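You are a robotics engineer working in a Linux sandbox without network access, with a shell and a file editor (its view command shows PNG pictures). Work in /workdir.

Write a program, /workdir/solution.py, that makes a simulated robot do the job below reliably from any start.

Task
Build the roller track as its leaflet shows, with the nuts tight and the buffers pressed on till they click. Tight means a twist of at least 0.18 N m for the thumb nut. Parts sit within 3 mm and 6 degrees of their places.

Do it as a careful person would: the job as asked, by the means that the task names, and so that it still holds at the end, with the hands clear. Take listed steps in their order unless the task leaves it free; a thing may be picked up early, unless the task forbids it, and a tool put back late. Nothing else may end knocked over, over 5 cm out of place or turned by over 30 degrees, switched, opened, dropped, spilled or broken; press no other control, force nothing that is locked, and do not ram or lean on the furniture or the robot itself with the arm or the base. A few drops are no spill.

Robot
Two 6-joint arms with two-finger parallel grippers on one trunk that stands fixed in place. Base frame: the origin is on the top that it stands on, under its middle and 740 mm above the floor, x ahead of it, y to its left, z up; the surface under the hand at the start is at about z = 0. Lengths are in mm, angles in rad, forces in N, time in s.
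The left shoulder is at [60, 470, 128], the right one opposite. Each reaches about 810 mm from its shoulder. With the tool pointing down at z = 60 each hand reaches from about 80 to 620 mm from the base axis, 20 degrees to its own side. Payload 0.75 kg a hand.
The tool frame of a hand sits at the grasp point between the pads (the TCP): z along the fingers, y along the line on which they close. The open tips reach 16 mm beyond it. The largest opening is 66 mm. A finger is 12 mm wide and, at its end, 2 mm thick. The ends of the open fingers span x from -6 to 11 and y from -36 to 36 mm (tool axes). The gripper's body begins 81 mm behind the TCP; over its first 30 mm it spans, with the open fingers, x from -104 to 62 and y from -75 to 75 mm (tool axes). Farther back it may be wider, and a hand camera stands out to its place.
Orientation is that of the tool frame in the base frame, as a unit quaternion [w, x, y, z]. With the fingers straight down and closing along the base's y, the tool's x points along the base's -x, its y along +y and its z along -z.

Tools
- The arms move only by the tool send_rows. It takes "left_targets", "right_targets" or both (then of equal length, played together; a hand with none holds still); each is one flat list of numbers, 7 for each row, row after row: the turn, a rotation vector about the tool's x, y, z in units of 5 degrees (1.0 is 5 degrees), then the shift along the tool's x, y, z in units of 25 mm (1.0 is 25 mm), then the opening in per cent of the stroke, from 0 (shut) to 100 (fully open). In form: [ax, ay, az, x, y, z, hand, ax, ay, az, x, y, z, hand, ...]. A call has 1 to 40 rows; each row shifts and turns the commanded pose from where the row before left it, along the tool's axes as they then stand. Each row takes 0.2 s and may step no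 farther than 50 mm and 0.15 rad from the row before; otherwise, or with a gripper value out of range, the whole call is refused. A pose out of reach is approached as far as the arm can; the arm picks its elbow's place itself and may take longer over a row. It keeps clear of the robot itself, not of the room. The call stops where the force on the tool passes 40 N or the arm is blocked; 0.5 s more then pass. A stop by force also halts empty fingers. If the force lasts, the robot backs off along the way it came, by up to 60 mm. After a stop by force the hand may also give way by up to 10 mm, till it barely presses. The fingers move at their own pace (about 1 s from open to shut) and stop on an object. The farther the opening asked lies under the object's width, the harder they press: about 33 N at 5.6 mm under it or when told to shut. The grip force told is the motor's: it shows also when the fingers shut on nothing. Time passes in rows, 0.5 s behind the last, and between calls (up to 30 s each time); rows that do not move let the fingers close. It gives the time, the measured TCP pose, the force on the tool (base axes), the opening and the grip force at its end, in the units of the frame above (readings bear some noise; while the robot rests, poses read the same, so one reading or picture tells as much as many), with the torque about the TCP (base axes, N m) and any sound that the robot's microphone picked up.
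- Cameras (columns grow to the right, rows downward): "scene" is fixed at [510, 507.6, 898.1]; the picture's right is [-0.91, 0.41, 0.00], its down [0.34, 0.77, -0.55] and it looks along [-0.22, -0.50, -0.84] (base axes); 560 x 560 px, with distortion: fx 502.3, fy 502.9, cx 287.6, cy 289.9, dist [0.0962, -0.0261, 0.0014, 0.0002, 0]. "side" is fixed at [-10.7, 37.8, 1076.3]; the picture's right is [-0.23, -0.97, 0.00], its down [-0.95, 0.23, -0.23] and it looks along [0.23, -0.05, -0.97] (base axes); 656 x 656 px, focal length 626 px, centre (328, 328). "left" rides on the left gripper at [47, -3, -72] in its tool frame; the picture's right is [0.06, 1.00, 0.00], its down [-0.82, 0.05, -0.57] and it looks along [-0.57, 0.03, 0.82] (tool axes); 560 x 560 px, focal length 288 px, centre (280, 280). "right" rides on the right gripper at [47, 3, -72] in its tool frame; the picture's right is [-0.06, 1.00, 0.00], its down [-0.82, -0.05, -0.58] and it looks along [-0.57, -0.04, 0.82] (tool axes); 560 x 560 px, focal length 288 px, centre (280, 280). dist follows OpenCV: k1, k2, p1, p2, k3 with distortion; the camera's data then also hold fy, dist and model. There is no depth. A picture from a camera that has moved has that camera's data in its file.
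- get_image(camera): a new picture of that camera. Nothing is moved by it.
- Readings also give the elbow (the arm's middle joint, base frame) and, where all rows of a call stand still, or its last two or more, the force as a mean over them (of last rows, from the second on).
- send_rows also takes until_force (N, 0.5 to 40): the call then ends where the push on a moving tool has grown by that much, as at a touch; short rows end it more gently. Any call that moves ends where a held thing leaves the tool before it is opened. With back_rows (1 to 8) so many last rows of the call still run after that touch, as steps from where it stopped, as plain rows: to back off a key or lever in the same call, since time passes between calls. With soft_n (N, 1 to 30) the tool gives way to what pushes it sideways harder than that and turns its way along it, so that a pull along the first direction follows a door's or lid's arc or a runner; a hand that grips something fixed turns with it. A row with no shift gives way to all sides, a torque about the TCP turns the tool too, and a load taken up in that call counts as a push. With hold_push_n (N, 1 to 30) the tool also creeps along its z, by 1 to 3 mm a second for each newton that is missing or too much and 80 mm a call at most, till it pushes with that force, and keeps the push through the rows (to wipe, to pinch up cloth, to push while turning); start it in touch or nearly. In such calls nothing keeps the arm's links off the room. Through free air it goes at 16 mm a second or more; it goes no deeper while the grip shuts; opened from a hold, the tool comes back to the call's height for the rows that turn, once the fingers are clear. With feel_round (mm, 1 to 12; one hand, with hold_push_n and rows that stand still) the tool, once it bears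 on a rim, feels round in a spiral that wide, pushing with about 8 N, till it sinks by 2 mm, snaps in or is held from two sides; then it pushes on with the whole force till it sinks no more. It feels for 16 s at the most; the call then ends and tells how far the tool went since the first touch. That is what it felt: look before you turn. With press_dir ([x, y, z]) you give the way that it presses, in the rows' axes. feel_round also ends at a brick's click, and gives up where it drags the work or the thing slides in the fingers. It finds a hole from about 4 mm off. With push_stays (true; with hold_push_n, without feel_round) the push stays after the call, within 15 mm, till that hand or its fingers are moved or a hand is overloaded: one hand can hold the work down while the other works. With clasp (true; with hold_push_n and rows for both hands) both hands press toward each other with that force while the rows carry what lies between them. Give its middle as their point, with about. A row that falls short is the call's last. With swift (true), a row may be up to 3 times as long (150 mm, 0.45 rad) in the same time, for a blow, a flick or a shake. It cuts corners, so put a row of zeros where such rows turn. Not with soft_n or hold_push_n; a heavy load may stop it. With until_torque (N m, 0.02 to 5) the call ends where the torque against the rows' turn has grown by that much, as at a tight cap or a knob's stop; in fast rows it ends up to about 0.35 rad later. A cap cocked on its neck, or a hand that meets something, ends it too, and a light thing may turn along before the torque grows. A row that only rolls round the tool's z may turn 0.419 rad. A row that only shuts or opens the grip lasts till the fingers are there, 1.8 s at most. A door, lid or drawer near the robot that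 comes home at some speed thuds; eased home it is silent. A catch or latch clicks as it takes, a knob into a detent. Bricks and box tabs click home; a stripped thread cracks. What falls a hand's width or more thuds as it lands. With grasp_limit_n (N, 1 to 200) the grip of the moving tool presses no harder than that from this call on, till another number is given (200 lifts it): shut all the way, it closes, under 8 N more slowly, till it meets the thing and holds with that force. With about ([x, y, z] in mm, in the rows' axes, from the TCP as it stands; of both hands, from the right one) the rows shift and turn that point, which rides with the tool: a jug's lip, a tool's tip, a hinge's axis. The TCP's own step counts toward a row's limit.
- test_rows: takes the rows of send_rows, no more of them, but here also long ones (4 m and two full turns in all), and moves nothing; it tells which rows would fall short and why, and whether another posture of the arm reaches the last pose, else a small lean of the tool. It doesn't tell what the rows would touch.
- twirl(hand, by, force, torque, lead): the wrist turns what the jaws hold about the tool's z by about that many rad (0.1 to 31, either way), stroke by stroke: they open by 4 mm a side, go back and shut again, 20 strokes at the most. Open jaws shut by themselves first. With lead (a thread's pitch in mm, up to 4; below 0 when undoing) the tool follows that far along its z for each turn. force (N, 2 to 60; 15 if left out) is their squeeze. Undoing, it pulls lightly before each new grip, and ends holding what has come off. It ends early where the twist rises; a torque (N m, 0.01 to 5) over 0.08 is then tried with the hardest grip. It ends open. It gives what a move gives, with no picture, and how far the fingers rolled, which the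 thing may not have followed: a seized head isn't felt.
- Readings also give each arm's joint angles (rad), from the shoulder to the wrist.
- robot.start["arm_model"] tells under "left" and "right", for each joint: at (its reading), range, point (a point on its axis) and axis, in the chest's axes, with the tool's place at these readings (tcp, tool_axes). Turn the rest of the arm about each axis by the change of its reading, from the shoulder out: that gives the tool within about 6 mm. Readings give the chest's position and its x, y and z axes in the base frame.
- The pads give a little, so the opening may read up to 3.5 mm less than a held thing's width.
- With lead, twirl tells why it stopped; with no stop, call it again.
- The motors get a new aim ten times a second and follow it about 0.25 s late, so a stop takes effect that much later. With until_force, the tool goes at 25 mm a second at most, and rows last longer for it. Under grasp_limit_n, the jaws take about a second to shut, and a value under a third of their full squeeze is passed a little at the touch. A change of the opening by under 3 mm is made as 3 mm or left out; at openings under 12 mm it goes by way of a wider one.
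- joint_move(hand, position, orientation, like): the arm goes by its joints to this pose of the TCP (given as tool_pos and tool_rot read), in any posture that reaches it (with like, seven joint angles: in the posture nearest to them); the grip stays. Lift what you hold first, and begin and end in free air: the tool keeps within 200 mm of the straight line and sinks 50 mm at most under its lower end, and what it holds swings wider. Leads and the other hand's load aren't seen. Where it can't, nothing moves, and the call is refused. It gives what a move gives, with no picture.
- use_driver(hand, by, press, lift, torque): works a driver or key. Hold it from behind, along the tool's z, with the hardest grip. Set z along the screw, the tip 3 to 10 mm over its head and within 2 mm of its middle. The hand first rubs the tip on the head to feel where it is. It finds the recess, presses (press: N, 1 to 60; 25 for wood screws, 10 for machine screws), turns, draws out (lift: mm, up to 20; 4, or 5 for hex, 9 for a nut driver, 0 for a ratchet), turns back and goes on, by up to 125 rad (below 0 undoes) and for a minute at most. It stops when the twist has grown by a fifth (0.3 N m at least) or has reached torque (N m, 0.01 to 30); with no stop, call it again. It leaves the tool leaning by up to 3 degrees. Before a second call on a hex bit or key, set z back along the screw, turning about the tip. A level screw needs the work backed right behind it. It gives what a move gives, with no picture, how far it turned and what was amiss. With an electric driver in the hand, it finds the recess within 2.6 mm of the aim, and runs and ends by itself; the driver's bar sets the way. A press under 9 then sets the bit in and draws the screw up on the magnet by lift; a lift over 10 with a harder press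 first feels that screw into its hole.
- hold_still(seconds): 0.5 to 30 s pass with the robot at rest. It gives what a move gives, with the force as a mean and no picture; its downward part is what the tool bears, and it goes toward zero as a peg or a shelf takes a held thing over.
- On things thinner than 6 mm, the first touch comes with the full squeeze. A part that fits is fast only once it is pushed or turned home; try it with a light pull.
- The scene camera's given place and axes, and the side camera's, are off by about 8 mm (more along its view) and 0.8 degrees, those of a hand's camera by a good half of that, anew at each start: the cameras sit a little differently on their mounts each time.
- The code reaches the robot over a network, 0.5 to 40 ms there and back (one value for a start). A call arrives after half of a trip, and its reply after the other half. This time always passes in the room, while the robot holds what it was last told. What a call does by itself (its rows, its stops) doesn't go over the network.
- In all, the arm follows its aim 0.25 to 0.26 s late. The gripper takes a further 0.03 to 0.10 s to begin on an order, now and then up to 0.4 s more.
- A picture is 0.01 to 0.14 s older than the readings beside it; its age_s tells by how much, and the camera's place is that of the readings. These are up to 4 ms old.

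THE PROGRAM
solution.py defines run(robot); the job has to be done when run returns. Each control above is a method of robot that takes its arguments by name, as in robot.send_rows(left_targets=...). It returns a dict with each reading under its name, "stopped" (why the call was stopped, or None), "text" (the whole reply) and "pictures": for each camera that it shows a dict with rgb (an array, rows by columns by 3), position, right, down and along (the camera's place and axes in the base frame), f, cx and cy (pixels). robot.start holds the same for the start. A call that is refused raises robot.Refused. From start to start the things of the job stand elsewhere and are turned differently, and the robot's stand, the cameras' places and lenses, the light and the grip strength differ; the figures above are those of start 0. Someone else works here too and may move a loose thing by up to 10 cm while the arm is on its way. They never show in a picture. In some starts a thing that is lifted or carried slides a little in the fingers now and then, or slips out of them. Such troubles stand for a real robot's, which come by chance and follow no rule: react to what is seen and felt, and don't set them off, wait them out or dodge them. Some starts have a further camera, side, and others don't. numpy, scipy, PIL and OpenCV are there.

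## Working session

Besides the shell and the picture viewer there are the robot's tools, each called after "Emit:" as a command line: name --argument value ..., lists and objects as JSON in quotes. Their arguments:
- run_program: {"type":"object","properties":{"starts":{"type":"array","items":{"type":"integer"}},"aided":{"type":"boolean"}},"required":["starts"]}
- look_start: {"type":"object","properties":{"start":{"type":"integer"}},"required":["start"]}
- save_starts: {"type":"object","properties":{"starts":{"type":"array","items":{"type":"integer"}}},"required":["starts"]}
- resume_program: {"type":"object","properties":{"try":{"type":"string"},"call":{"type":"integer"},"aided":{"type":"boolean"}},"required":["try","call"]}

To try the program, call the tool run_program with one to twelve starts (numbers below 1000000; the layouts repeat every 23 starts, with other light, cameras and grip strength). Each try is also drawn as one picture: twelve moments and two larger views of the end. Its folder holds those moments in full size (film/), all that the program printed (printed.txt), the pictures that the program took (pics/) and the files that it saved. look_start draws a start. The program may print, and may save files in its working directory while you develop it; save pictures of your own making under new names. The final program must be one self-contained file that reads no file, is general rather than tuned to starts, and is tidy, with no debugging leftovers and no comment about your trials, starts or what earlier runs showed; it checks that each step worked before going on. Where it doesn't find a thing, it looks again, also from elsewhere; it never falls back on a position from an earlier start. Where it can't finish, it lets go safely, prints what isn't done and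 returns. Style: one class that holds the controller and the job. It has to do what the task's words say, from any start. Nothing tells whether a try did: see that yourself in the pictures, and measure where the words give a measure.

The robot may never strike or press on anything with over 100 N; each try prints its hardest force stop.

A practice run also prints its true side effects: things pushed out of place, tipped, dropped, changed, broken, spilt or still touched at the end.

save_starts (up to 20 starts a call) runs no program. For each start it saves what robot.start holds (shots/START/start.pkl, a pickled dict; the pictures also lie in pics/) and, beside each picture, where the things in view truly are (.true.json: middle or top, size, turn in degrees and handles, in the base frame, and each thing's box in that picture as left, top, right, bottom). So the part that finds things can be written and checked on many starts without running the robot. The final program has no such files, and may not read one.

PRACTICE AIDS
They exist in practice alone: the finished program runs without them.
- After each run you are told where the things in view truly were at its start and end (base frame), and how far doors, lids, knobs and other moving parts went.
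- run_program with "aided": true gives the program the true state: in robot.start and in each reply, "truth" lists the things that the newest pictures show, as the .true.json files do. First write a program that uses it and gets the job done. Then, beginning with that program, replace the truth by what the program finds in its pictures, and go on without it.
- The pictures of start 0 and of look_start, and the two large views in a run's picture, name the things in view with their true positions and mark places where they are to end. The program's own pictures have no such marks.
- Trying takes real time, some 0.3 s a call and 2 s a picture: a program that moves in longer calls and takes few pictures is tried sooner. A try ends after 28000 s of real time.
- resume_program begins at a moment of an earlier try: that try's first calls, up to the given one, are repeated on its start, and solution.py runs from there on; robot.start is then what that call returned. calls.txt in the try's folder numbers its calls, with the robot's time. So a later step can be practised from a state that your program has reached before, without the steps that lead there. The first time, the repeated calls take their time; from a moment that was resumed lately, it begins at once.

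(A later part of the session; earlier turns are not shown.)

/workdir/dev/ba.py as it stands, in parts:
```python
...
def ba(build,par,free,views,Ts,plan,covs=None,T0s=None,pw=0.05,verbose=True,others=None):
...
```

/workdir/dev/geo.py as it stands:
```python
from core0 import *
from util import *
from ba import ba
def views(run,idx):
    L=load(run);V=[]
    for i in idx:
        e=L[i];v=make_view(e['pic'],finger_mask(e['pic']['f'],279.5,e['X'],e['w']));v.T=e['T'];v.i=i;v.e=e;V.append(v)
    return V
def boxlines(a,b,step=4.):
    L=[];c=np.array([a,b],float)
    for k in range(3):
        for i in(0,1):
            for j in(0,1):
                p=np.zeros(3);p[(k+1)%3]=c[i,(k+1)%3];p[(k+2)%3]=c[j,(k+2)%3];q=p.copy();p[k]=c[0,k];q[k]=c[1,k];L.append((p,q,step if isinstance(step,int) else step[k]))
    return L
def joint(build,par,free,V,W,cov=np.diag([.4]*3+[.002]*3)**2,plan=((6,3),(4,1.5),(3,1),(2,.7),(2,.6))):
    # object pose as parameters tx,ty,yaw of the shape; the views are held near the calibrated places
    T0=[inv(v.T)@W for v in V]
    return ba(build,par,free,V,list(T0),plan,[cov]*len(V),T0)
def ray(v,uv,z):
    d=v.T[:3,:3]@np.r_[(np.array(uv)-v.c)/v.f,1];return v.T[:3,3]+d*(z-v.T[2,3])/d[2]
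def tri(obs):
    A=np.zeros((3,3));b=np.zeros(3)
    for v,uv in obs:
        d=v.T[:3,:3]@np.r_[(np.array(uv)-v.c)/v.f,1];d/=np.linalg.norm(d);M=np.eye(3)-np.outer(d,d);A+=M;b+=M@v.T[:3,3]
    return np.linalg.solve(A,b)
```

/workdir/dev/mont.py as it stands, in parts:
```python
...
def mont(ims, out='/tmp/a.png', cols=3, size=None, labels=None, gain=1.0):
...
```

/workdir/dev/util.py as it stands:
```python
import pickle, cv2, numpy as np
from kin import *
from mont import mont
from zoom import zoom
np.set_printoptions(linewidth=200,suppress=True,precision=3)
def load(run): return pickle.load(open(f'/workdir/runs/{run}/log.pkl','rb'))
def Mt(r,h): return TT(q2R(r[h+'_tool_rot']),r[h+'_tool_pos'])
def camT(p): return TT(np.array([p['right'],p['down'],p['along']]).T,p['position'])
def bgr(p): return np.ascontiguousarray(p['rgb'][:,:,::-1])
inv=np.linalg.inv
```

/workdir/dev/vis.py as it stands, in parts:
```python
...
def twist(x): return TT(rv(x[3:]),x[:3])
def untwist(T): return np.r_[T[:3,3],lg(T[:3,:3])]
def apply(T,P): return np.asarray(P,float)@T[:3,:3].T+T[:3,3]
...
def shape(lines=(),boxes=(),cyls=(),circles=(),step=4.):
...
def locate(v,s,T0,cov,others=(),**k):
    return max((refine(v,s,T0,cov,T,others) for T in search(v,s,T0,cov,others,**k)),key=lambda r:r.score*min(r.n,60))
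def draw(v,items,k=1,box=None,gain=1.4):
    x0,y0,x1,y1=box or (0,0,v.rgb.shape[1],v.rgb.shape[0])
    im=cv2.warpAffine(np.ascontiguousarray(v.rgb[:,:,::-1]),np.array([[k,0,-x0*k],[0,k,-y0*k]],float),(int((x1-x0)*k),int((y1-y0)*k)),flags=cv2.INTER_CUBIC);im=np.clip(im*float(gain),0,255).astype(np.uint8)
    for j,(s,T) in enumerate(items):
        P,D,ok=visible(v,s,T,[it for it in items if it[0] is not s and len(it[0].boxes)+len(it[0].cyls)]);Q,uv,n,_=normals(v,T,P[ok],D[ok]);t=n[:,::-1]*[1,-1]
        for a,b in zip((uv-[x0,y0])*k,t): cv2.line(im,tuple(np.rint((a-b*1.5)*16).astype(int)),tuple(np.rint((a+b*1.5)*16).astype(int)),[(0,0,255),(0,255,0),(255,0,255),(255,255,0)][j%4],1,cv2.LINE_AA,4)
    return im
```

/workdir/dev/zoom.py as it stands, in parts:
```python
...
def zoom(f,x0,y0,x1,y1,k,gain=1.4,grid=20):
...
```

View /tmp/a.png

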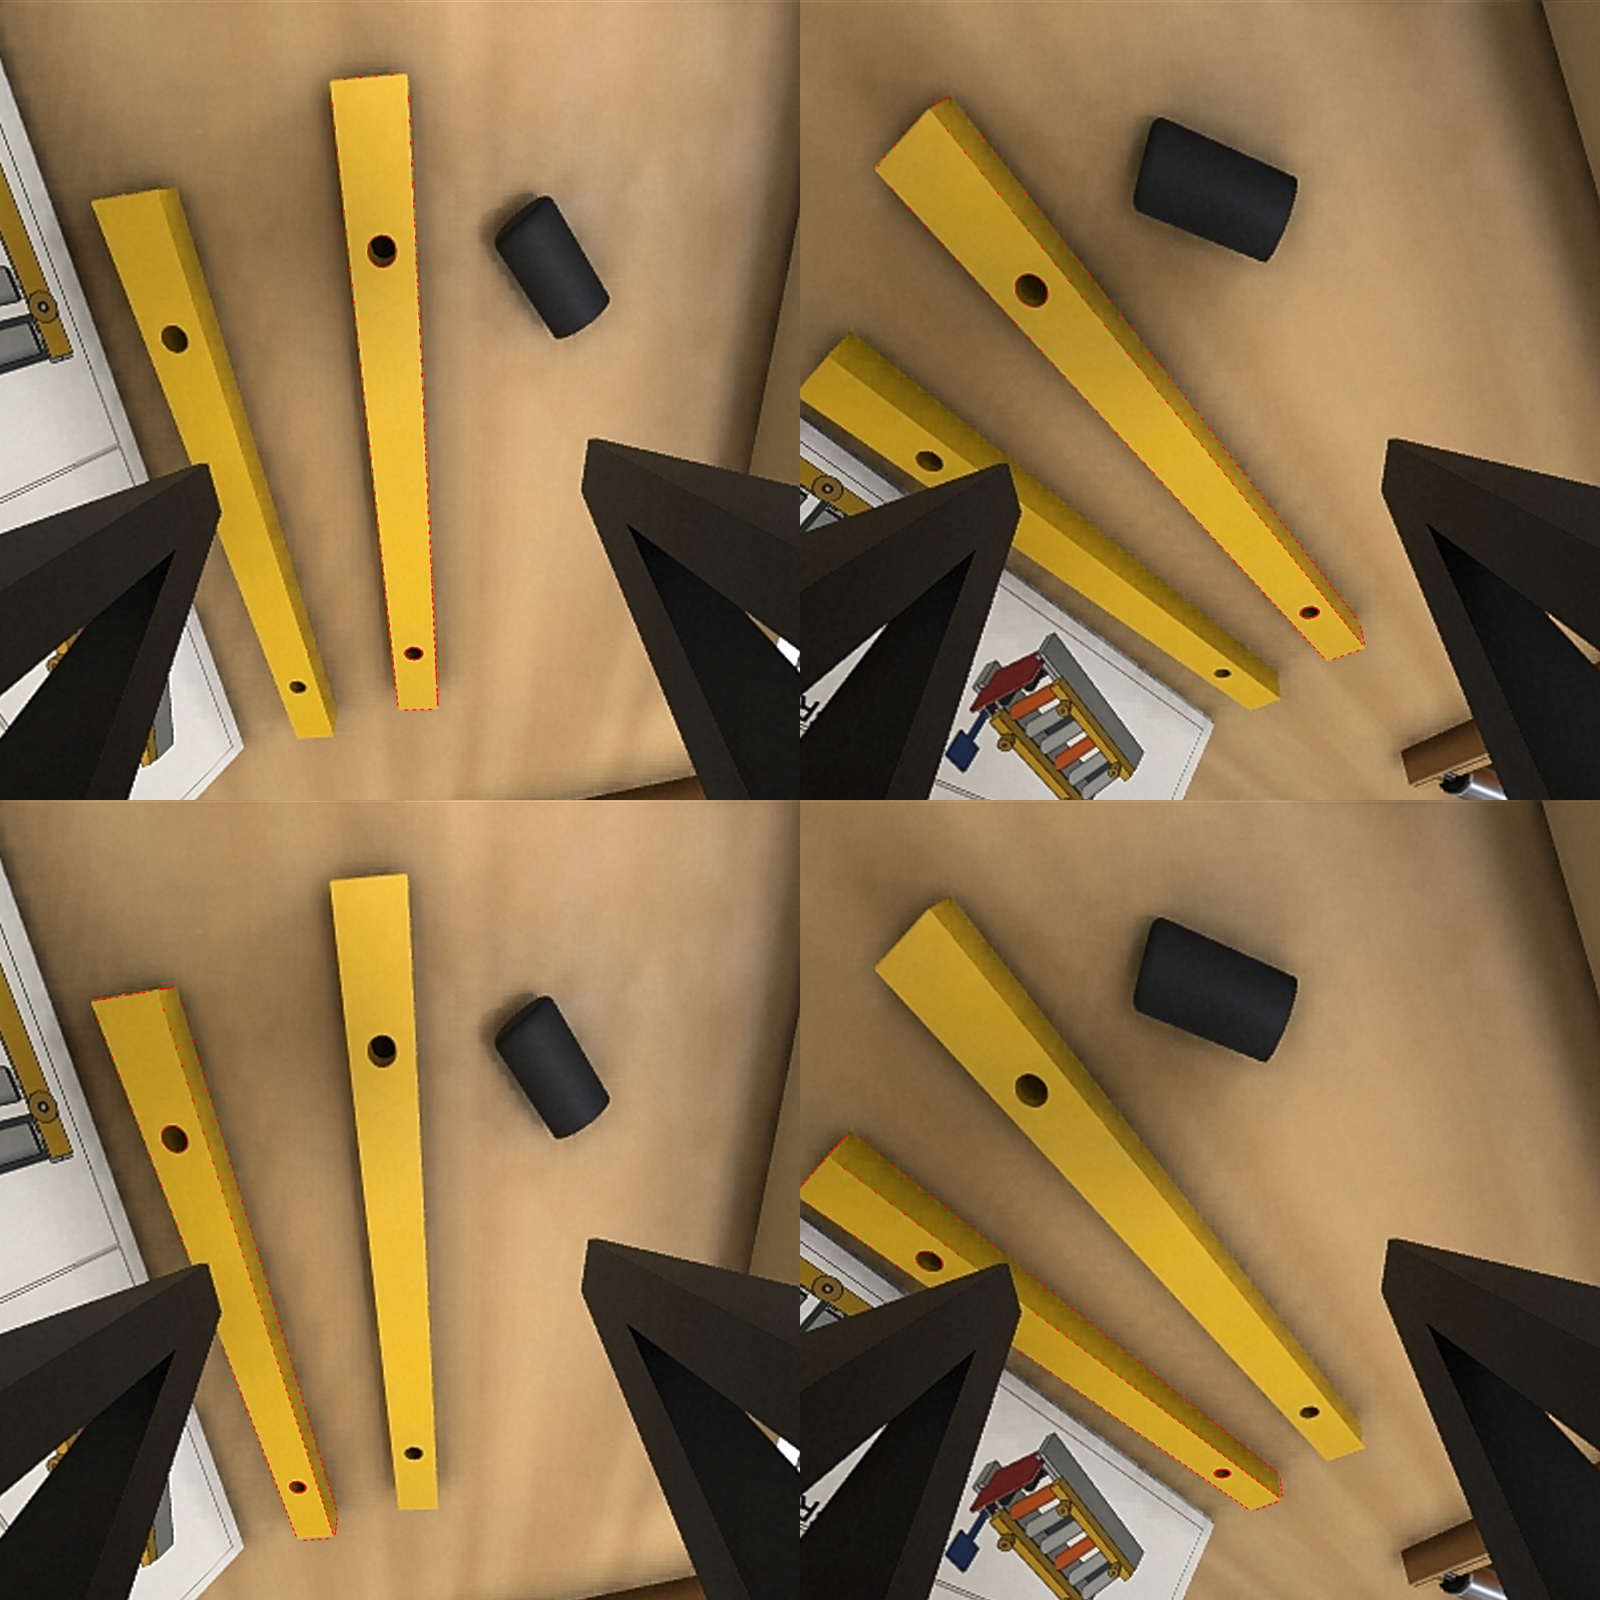

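```bash
cd /workdir/dev; cat > g2.py <<'E'
from geo import *
V=views('007_start1',[64,67,70,73,76,114,89,98])
def rail(p):
    p=NS(**p)
    return shape(boxlines((-136,-11,p.z),(136,11,p.z+p.H),(50,4,4)),[((-136,-11,p.z),(136,11,p.z+p.H))],[],[(2,(p.a,0,p.z+p.H),p.ra,12),(2,(p.b,0,p.z+p.H),p.rb,12)])
par=dict(z=0,H=18,a=92,b=-92,ra=4.5,rb=4.5)
for c,y in(((421,-63),-90),((491,-40),-86)):
    W=TT(Rz(np.radians(y)),[*c,0]);cov=np.diag([3,3,3,.005,.005,.02])**2
    Ts=[locate(v,rail(par),inv(v.T)@W,cov) for v in V]
    for v,r in zip(V,Ts): print(v.i,round(r.score,2),r.n,(untwist(inv(W)@v.T@r.T)*[1,1,1,57,57,57]).round(1))
    p,Ts=ba(rail,par,['H','a','b','ra','rb'],V,[r.T for r in Ts],((3,1),(2,.7),(2,.6)),verbose=False)
V=views('007_start1',[80,83,86,89,92,95,98,101,104,107,110])
mont([zoom(bgr(V[k].e['pic']),*b,3.2) for k,b in((1,(150,160,400,330)),(2,(130,100,380,370)),(4,(180,110,430,370)),(6,(170,70,420,370)),(8,(190,110,440,400)),(10,(150,150,400,350)))],cols=3)
E
python g2.py
```

```text
64 0.81 148 [ 0.4  2.1 -3.3  0.1 -0.1  0.5]
67 0.93 138 [ 0.4  1.9 -3.5  0.1  0.   0.6]
70 0.97 186 [ 0.5  2.1 -3.   0.1 -0.1  0.6]
73 0.94 190 [ 0.3  2.3 -3.2  0.1  0.1  0.5]
76 0.94 107 [ 0.7  1.8 -2.8  0.  -0.   0.6]
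114 0.94 187 [ 0.3  1.9 -3.2  0.1 -0.   0.6]
89 0.87 198 [-0.1  2.4 -3.2  0.4  0.   0.5]
98 0.86 198 [ 0.3  2.6 -3.   0.3  0.   0.4]
{'z': 0.0, 'H': 17.74, 'a': 92.04, 'b': -92.28, 'ra': 4.59, 'rb': 4.35}
64 0.94 143 [ 0.1  1.9 -2.3  0.1  0.   0.4]
67 0.95 155 [ 0.4  1.7 -3.1  0.  -0.1  0.4]
70 0.94 190 [ 0.2  2.4 -3.1  0.1  0.   0.4]
73 0.94 179 [ 0.2  2.5 -3.1  0.1  0.   0.4]
76 0.96 124 [ 0.1  1.  -1.9  0.  -0.   0.3]
114 0.92 156 [-0.   2.1 -3.3  0.1 -0.   0.3]
89 0.93 194 [ 0.2  2.3 -2.7  0.1 -0.   0.4]
98 0.93 198 [ 0.4  2.6 -2.8  0.1  0.   0.3]
{'z': 0.0, 'H': 17.8, 'a': 91.95, 'b': -92.35, 'ra': 4.55, 'rb': 4.25}
```

View /tmp/a.png

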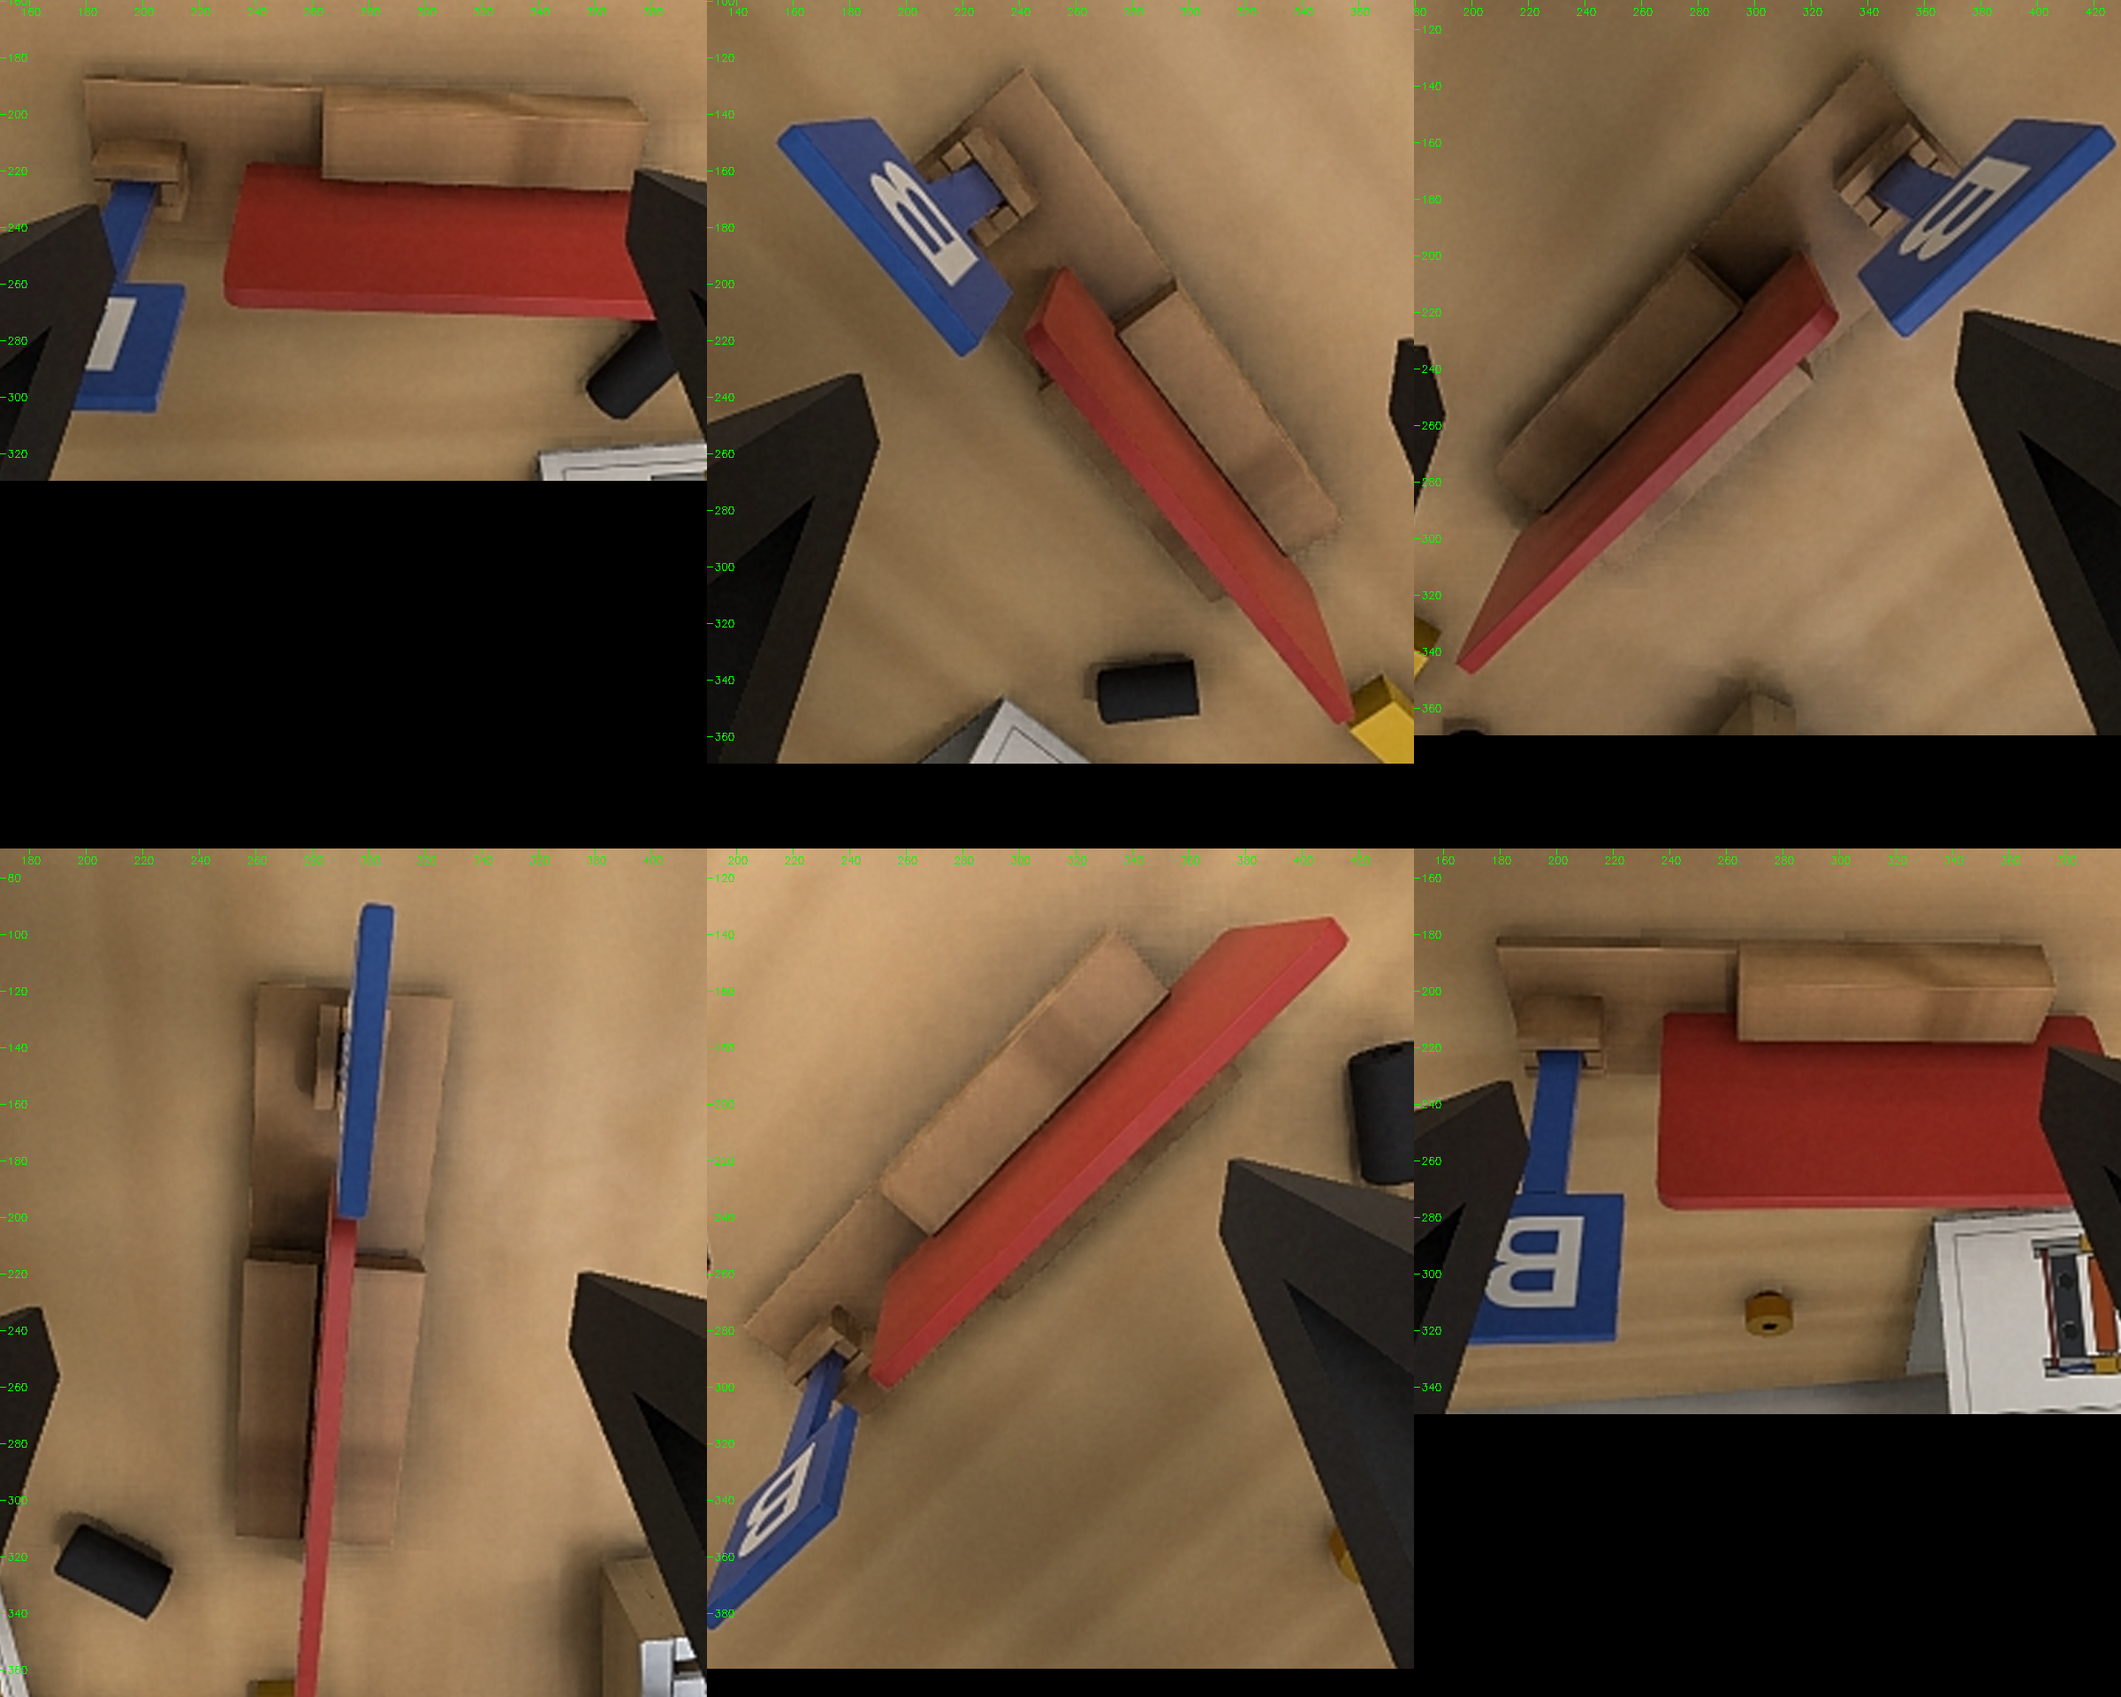

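```bash
cd /workdir/dev; python -c "
import pickle;print({k:round(float(v),2) for k,v in pickle.load(open('par2.pkl','rb')).items()})"
cat > g3.py <<'E'
from geo import *
V=views('007_start1',[80,83,86,89,92,95,98,101,104,107,110])
for v in V: v.T[2,3]+=3.1
def plate(p):
    p=NS(**p);L=[]
    for s in(1,-1):
        L+=[((-p.L+4,s*p.W,p.H),(p.L-4,s*p.W,p.H),30)]+[((t*p.L,s*p.W,p.z+4),(t*p.L,s*p.W,p.H-4),10) for t in(1,-1)]
    return shape(L,[((-p.L,-p.W,p.z),(p.L,p.W,p.H)),((-55,-27,0),(55,27,26))])
def flag(p):
    p=NS(**p)
    return shape(boxlines((-p.L,-p.W,p.h),(p.L,p.W,p.H),(10,0,8))+boxlines((p.o-p.l,-p.w,30),(p.o+p.l,p.w,p.h),(0,0,12)),[((-p.L,-p.W,p.h),(p.L,p.W,p.H)),((p.o-p.l,-p.w,6),(p.o+p.l,p.w,p.h))])
ims=[];Ws=[]
for build,par,c,free in((plate,dict(L=75,W=3,H=84,z=6),(399,-333),'L W H'),(flag,dict(L=23,W=2.5,H=126,h=86,l=7,w=2.5,o=0),(386,-439),'L W h l w o')):
    W=TT(Rz(np.radians(-97)),[*c,0]);cov=np.diag([3,3,1,.03,.01,.02])**2
    Ts=[locate(v,build(par),inv(v.T)@W,cov) for v in V]
    for v,r in zip(V,Ts): print(v.i,round(r.score,2),r.n,(untwist(inv(W)@v.T@r.T)*[1,1,1,57,57,57]).round(1))
    W=W@twist(np.median([untwist(inv(W)@v.T@r.T) for v,r in zip(V,Ts)],0));Ws.append(W)
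    p,Ts=joint(build,par,free.split()+['H'][:'H' not in free],V,W)
    ims+=[draw(V[k],[(build(p),Ts[k])],2,(130,80,430,400)) for k in(2,8,10)]
def stand(p):
    p=NS(**p);B=[((p.x0,-p.Y,0),(p.x1,p.Y,p.z)),((p.c0,p.g,p.z),(p.c1,p.Y,p.h)),((p.c0,-p.g,p.z),(p.c1,-p.Y,p.h)),((p.k0,-p.ky,p.z),(p.k1,p.ky,p.kh))]
    return shape(sum([boxlines(*b,8) for b in B],[]),B+[((-75,-3,6),(75,3,84))])
W=Ws[0].copy();W=TT(Rz(np.radians(-96.6)),W[:3,3]*[1,1,0])
f=lambda k,uv,z:apply(inv(W),ray(V[k],uv,z)).round(1)
print(f(6,(261,117),6),f(6,(329,122),6),f(6,(254,311),26),f(6,(309,316),26),f(6,(256,215),26),f(6,(283,125),30),f(6,(281,161),30))
p,Ts=joint(stand,dict(x0=-55,x1=121,Y=25,z=6,c0=-55,c1=45,g=3.6,h=26,k0=94,k1=120,ky=9,kh=30),'x0 x1 Y z c0 c1 g h k0 k1 ky kh'.split(),V,W)
ims+=[draw(V[k],[(stand(p),Ts[k])],2,(130,80,430,400)) for k in(2,6,10)]
mont(ims,cols=3)
E
python g3.py
```

```text
{'La': 168.5, 'Lb': -168.5, 'Yo': 87.03, 'Ym': 76.0, 'Yi': 65.0, 'H': 46.73, 'sA': 63.57, 'sB': -120.56, 'Ys': 78.02, 'Zs': 72.88, 'rs': 3.93, 'rt': 2.97, 'Xp': 131.63, 'Yp': 31.99, 'Zp': 44.76, 'rp': 3.94, 'rq': 2.85, 'c1a': 148.49, 'c1b': 114.91, 'c2a': 16.3, 'c2b': -23.27, 'c3a': -123.83, 'c3b': -163.38, 'Zc': 16.44, 'n6': 86.6, 'p': 46.04, 'nw': 5.71, 'nb': 4.37, 'Zn': 36.13, 'xs': 154.69, 'sw': 4.69, 'sb': 3.24, 'Zb': 13.37, 'kx0': 117.51, 'kx1': 137.84, 'Zk': 68.48, 'ky0': 72.4, 'ky1': 85.78, 'Z0': 0.0, 'Ze': 28.26, 'rl': 3.8}
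80 0.91 47 [ 0.   1.3  0.1 -0.6 -0.   0.2]
83 0.9 55 [-1.   0.8 -0.  -0.4  0.1  0.4]
86 0.77 78 [-0.7  2.3 -0.2 -0.  -0.1  0.3]
89 0.93 70 [ 0.   2.3  0.1  0.3 -0.   0.1]
92 0.92 72 [-1.   1.6 -0.4 -0.2 -0.1  0.3]
95 0.9 55 [-1.   1.6 -0.2 -0.2  0.   0.4]
98 0.88 70 [-0.   1.5  0.2 -0.6 -0.   0.3]
101 0.86 53 [-1.   1.5 -0.  -0.3  0.1  0.4]
104 0.81 80 [-0.5  2.1 -0.5  0.1  0.1  0.3]
107 0.87 71 [ 0.6  2.2 -0.2  0.3  0.   0.3]
110 0.94 59 [-0.9  0.6  0.1  0.  -0.   0.2]
6 3 rms 1.38 hit 0.763 min 0.51
4 1.5 rms 0.606 hit 0.855 min 0.73
3 1 rms 0.382 hit 0.869 min 0.77
2 0.7 rms 0.318 hit 0.88 min 0.78
2 0.6 rms 0.298 hit 0.881 min 0.78
{'L': 74.76, 'W': 2.94, 'H': 83.41, 'z': 6.0}
80 0.86 30 [ 0.1  1.9  0.  -0.4  0.  -0. ]
83 0.69 48 [-0.6 -2.9  0.  -1.9 -0.1 -0.8]
86 0.8 48 [-1.   4.9 -0.8  0.8  0.2  0.5]
89 0.92 39 [-0.4  4.1 -0.   0.6 -0.   0.4]
92 0.76 51 [-1.   0.6 -1.  -0.8  0.2  0.3]
95 0.84 27 [-0.3  3.6 -0.1  0.1 -0.2  0.5]
98 0.92 30 [ 0.   0.5  0.  -1.  -0.   0.3]
101 0.66 40 [-0.8  0.   0.  -0.9  0.1 -0.5]
104 0.84 86 [-0.2  2.6 -0.5  0.1 -0.1  1.1]
107 0.83 85 [-0.8  2.7 -0.   0.1 -0.   0.9]
110 0.75 64 [ 0.5 -1.   0.1 -0.8 -0.5 -1.1]
6 3 rms 1.667 hit 0.699 min 0.5
4 1.5 rms 0.986 hit 0.755 min 0.51
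3 1 rms 0.638 hit 0.789 min 0.61
2 0.7 rms 0.492 hit 0.801 min 0.65
2 0.6 rms 0.457 hit 0.799 min 0.67
{'L': 22.76, 'W': 2.35, 'H': 125.21, 'h': 88.65, 'l': 6.0, 'w': 2.29, 'o': -0.1}
[124.7  27.7   6. ] [124.6 -26.8   6. ] [-45.4  27.1  26. ] [-47.  -28.1  26. ] [50.8 27.7 26. ] [119.4   9.4  30. ] [94.9  9.3 30. ]
6 3 rms 2.083 hit 0.499 min 0.44
4 1.5 rms 1.213 hit 0.599 min 0.48
3 1 rms 0.768 hit 0.671 min 0.61
2 0.7 rms 0.484 hit 0.739 min 0.69
2 0.6 rms 0.423 hit 0.743 min 0.69
{'x0': -49.99, 'x1': 124.82, 'Y': 27.91, 'z': 5.05, 'c0': -49.91, 'c1': 49.9, 'g': 5.23, 'h': 21.96, 'k0': 94.25, 'k1': 119.73, 'ky': 9.3, 'kh': 25.48}
```

View /tmp/a.png

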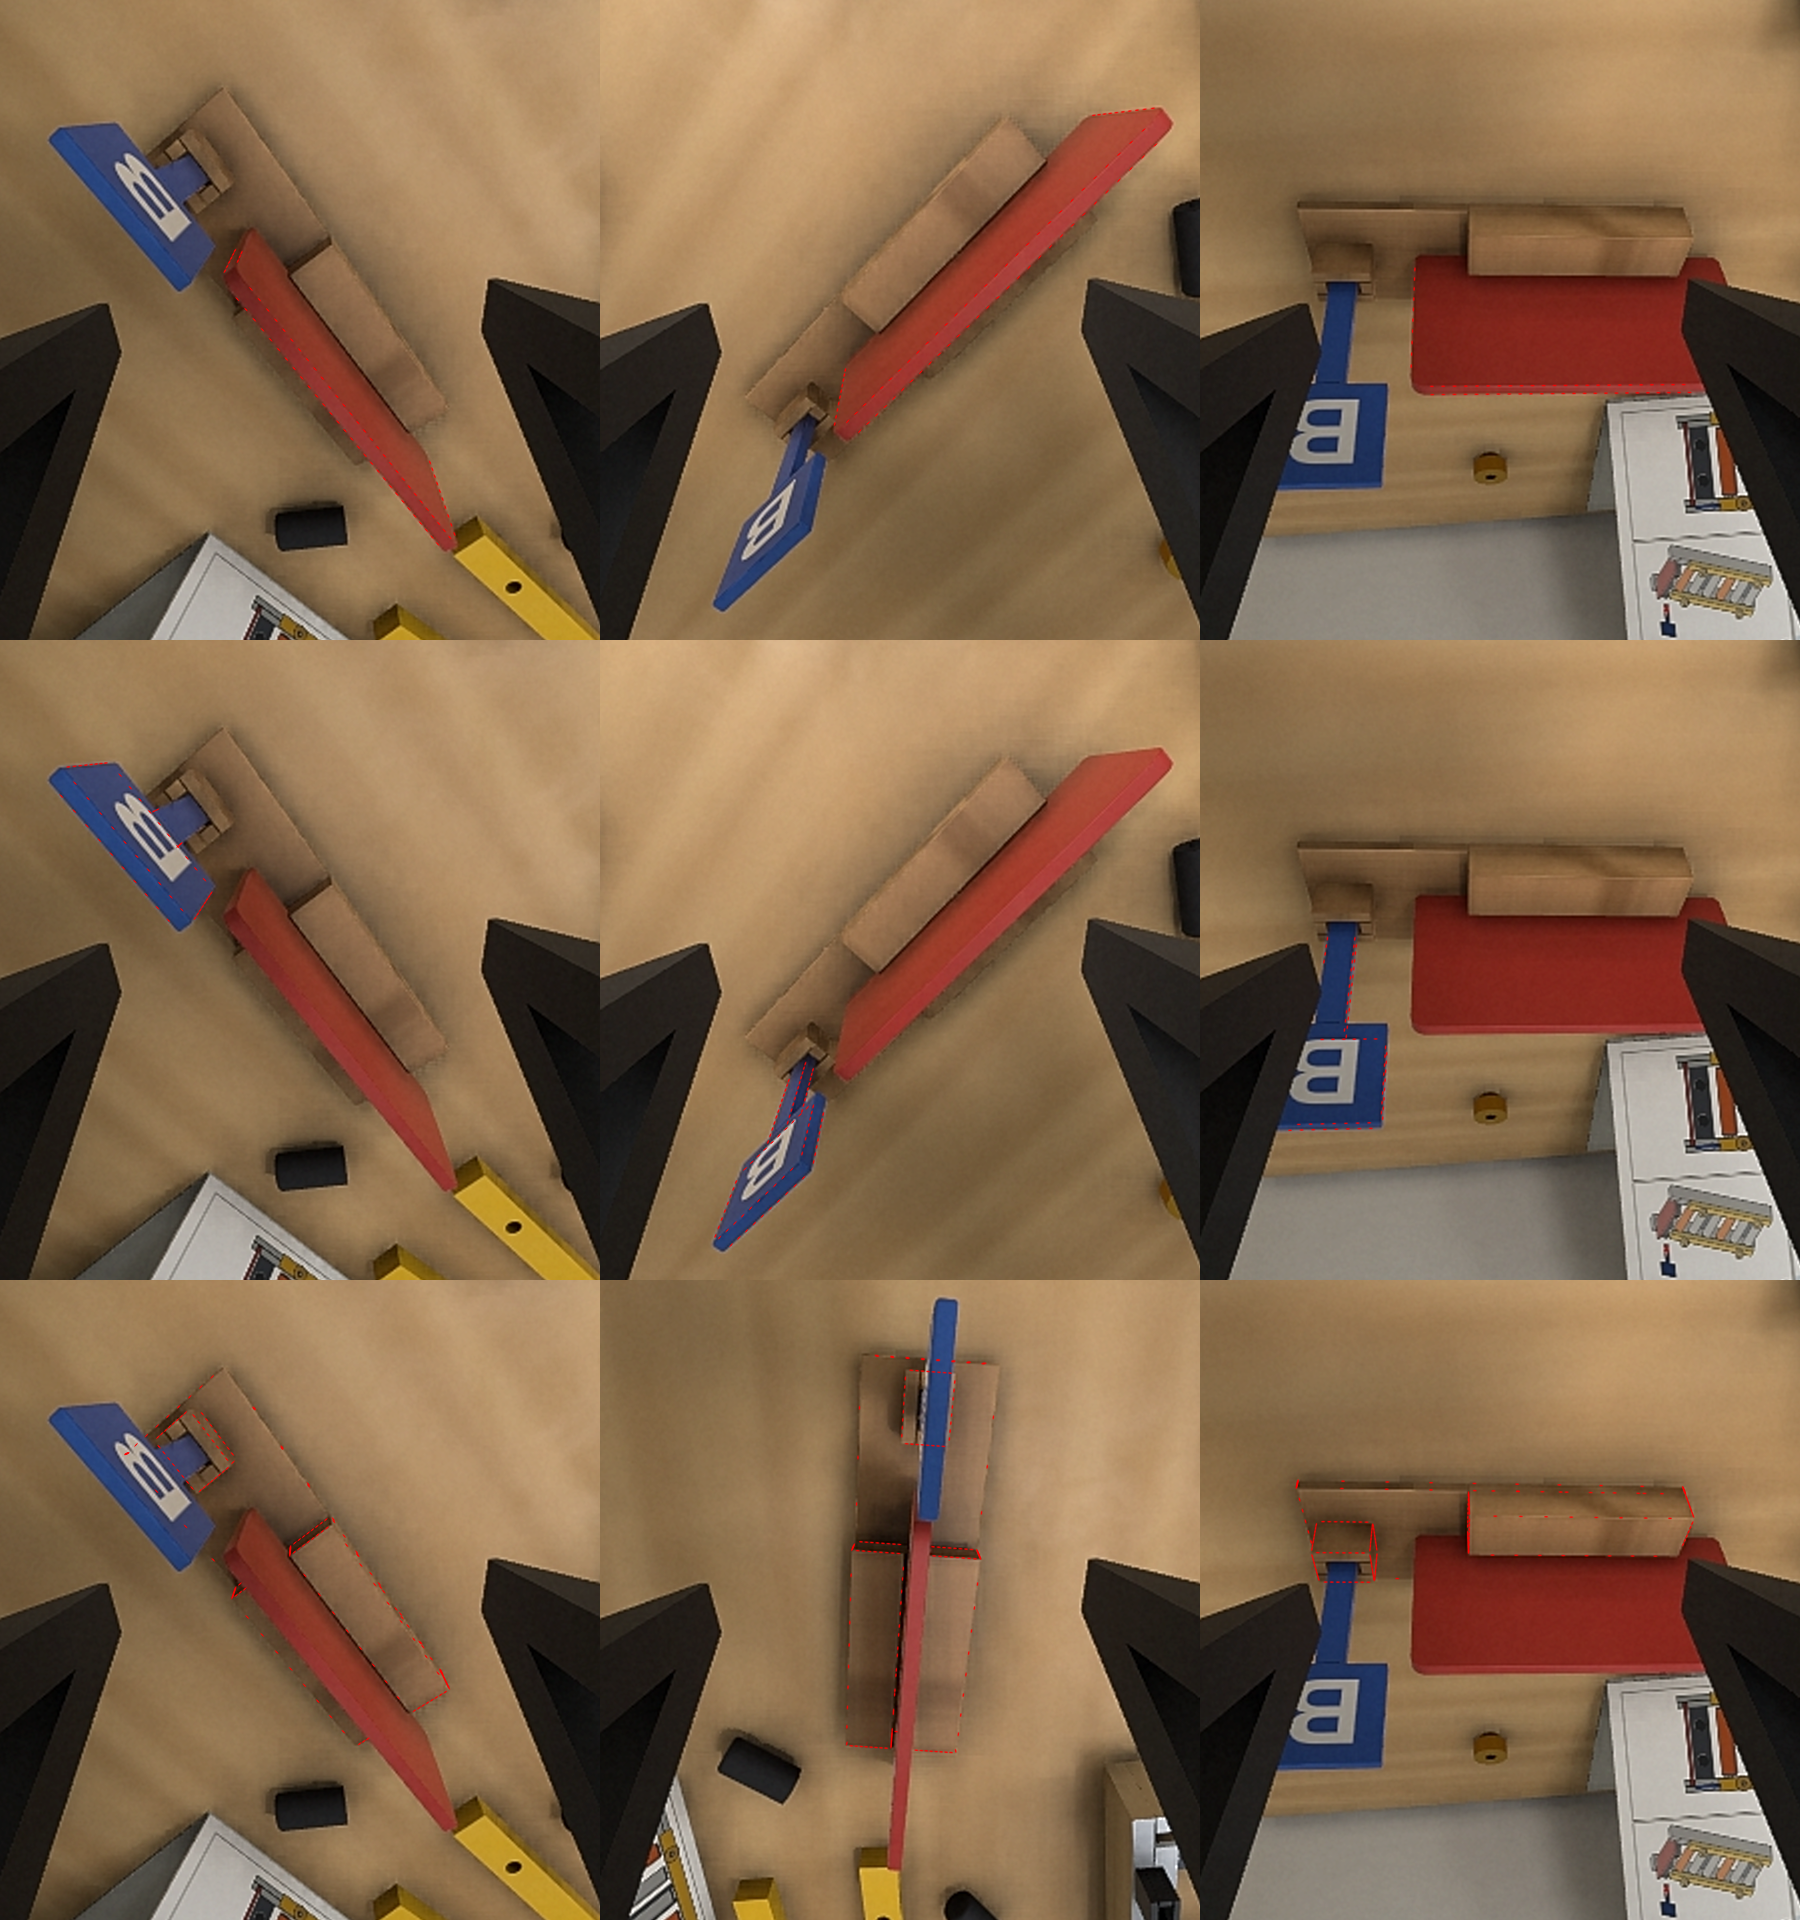

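```bash
cd /workdir/dev; python - <<'E'
from geo import *
L=load('006_start0');P=[i for i,e in enumerate(L) if e['kind']=='pic']
print([(k,i,L[i]['tag']) for k,i in enumerate(P)][20:37]); print(L[P[20]].keys())
mont([bgr(L[i]['pic']) for i in P[20:36]],labels=[str(i) for i in P[20:36]],gain=1.4,cols=4,size=440)
for t in L[P[20]]['truth']: print(t['name'],t['centre'],t['yaw'],t['tilt'])
E
```

```text
[(20, 48, 'tray'), (21, 51, 'tray'), (22, 54, 'tray'), (23, 57, 'tray'), (24, 60, 'tray'), (25, 63, 'tray'), (26, 66, 'tray'), (27, 71, 'nut'), (28, 74, 'nut'), (29, 77, 'nut'), (30, 80, 'nut'), (31, 84, 'buffer'), (32, 87, 'buffer'), (33, 90, 'buffer'), (34, 93, 'buffer'), (35, 96, 'buffer'), (36, 100, 'rail')]
dict_keys(['kind', 'h', 'tag', 'pic', 'truth', 'q', 'w', 'T', 'tool', 'X', 'F'])
track frame [289.0, -20.0, 38.0] -94.0 0
steel roller [232.0, 296.0, 22.0] 14.0 11
steel roller [318.0, 317.0, 22.0] 14.0 11
brake roller [189.0, 286.0, 22.0] 14.0 11
steel roller [403.0, 337.0, 22.0] 14.0 11
steel roller [275.0, 306.0, 22.0] 14.0 11
brake roller [360.0, 327.0, 22.0] 14.0 11
guide rail [424.0, -5.0, 9.0] -93.0 0
guide rail [470.0, -32.0, 9.0] -90.0 0
stop plate [440.0, -286.0, 45.0] -77.0 0
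route flag [463.0, -390.0, 66.0] -77.0 0
rubber buffer [137.0, 22.0, 11.0] -73.0 90
thumb nut [213.0, -312.0, 9.0] 111.0 0
thumb nut [352.0, -386.0, 9.0] 120.0 0
rubber buffer [49.0, -158.0, 11.0] 78.0 90
thumb nut [334.0, -316.0, 9.0] 163.0 0
```

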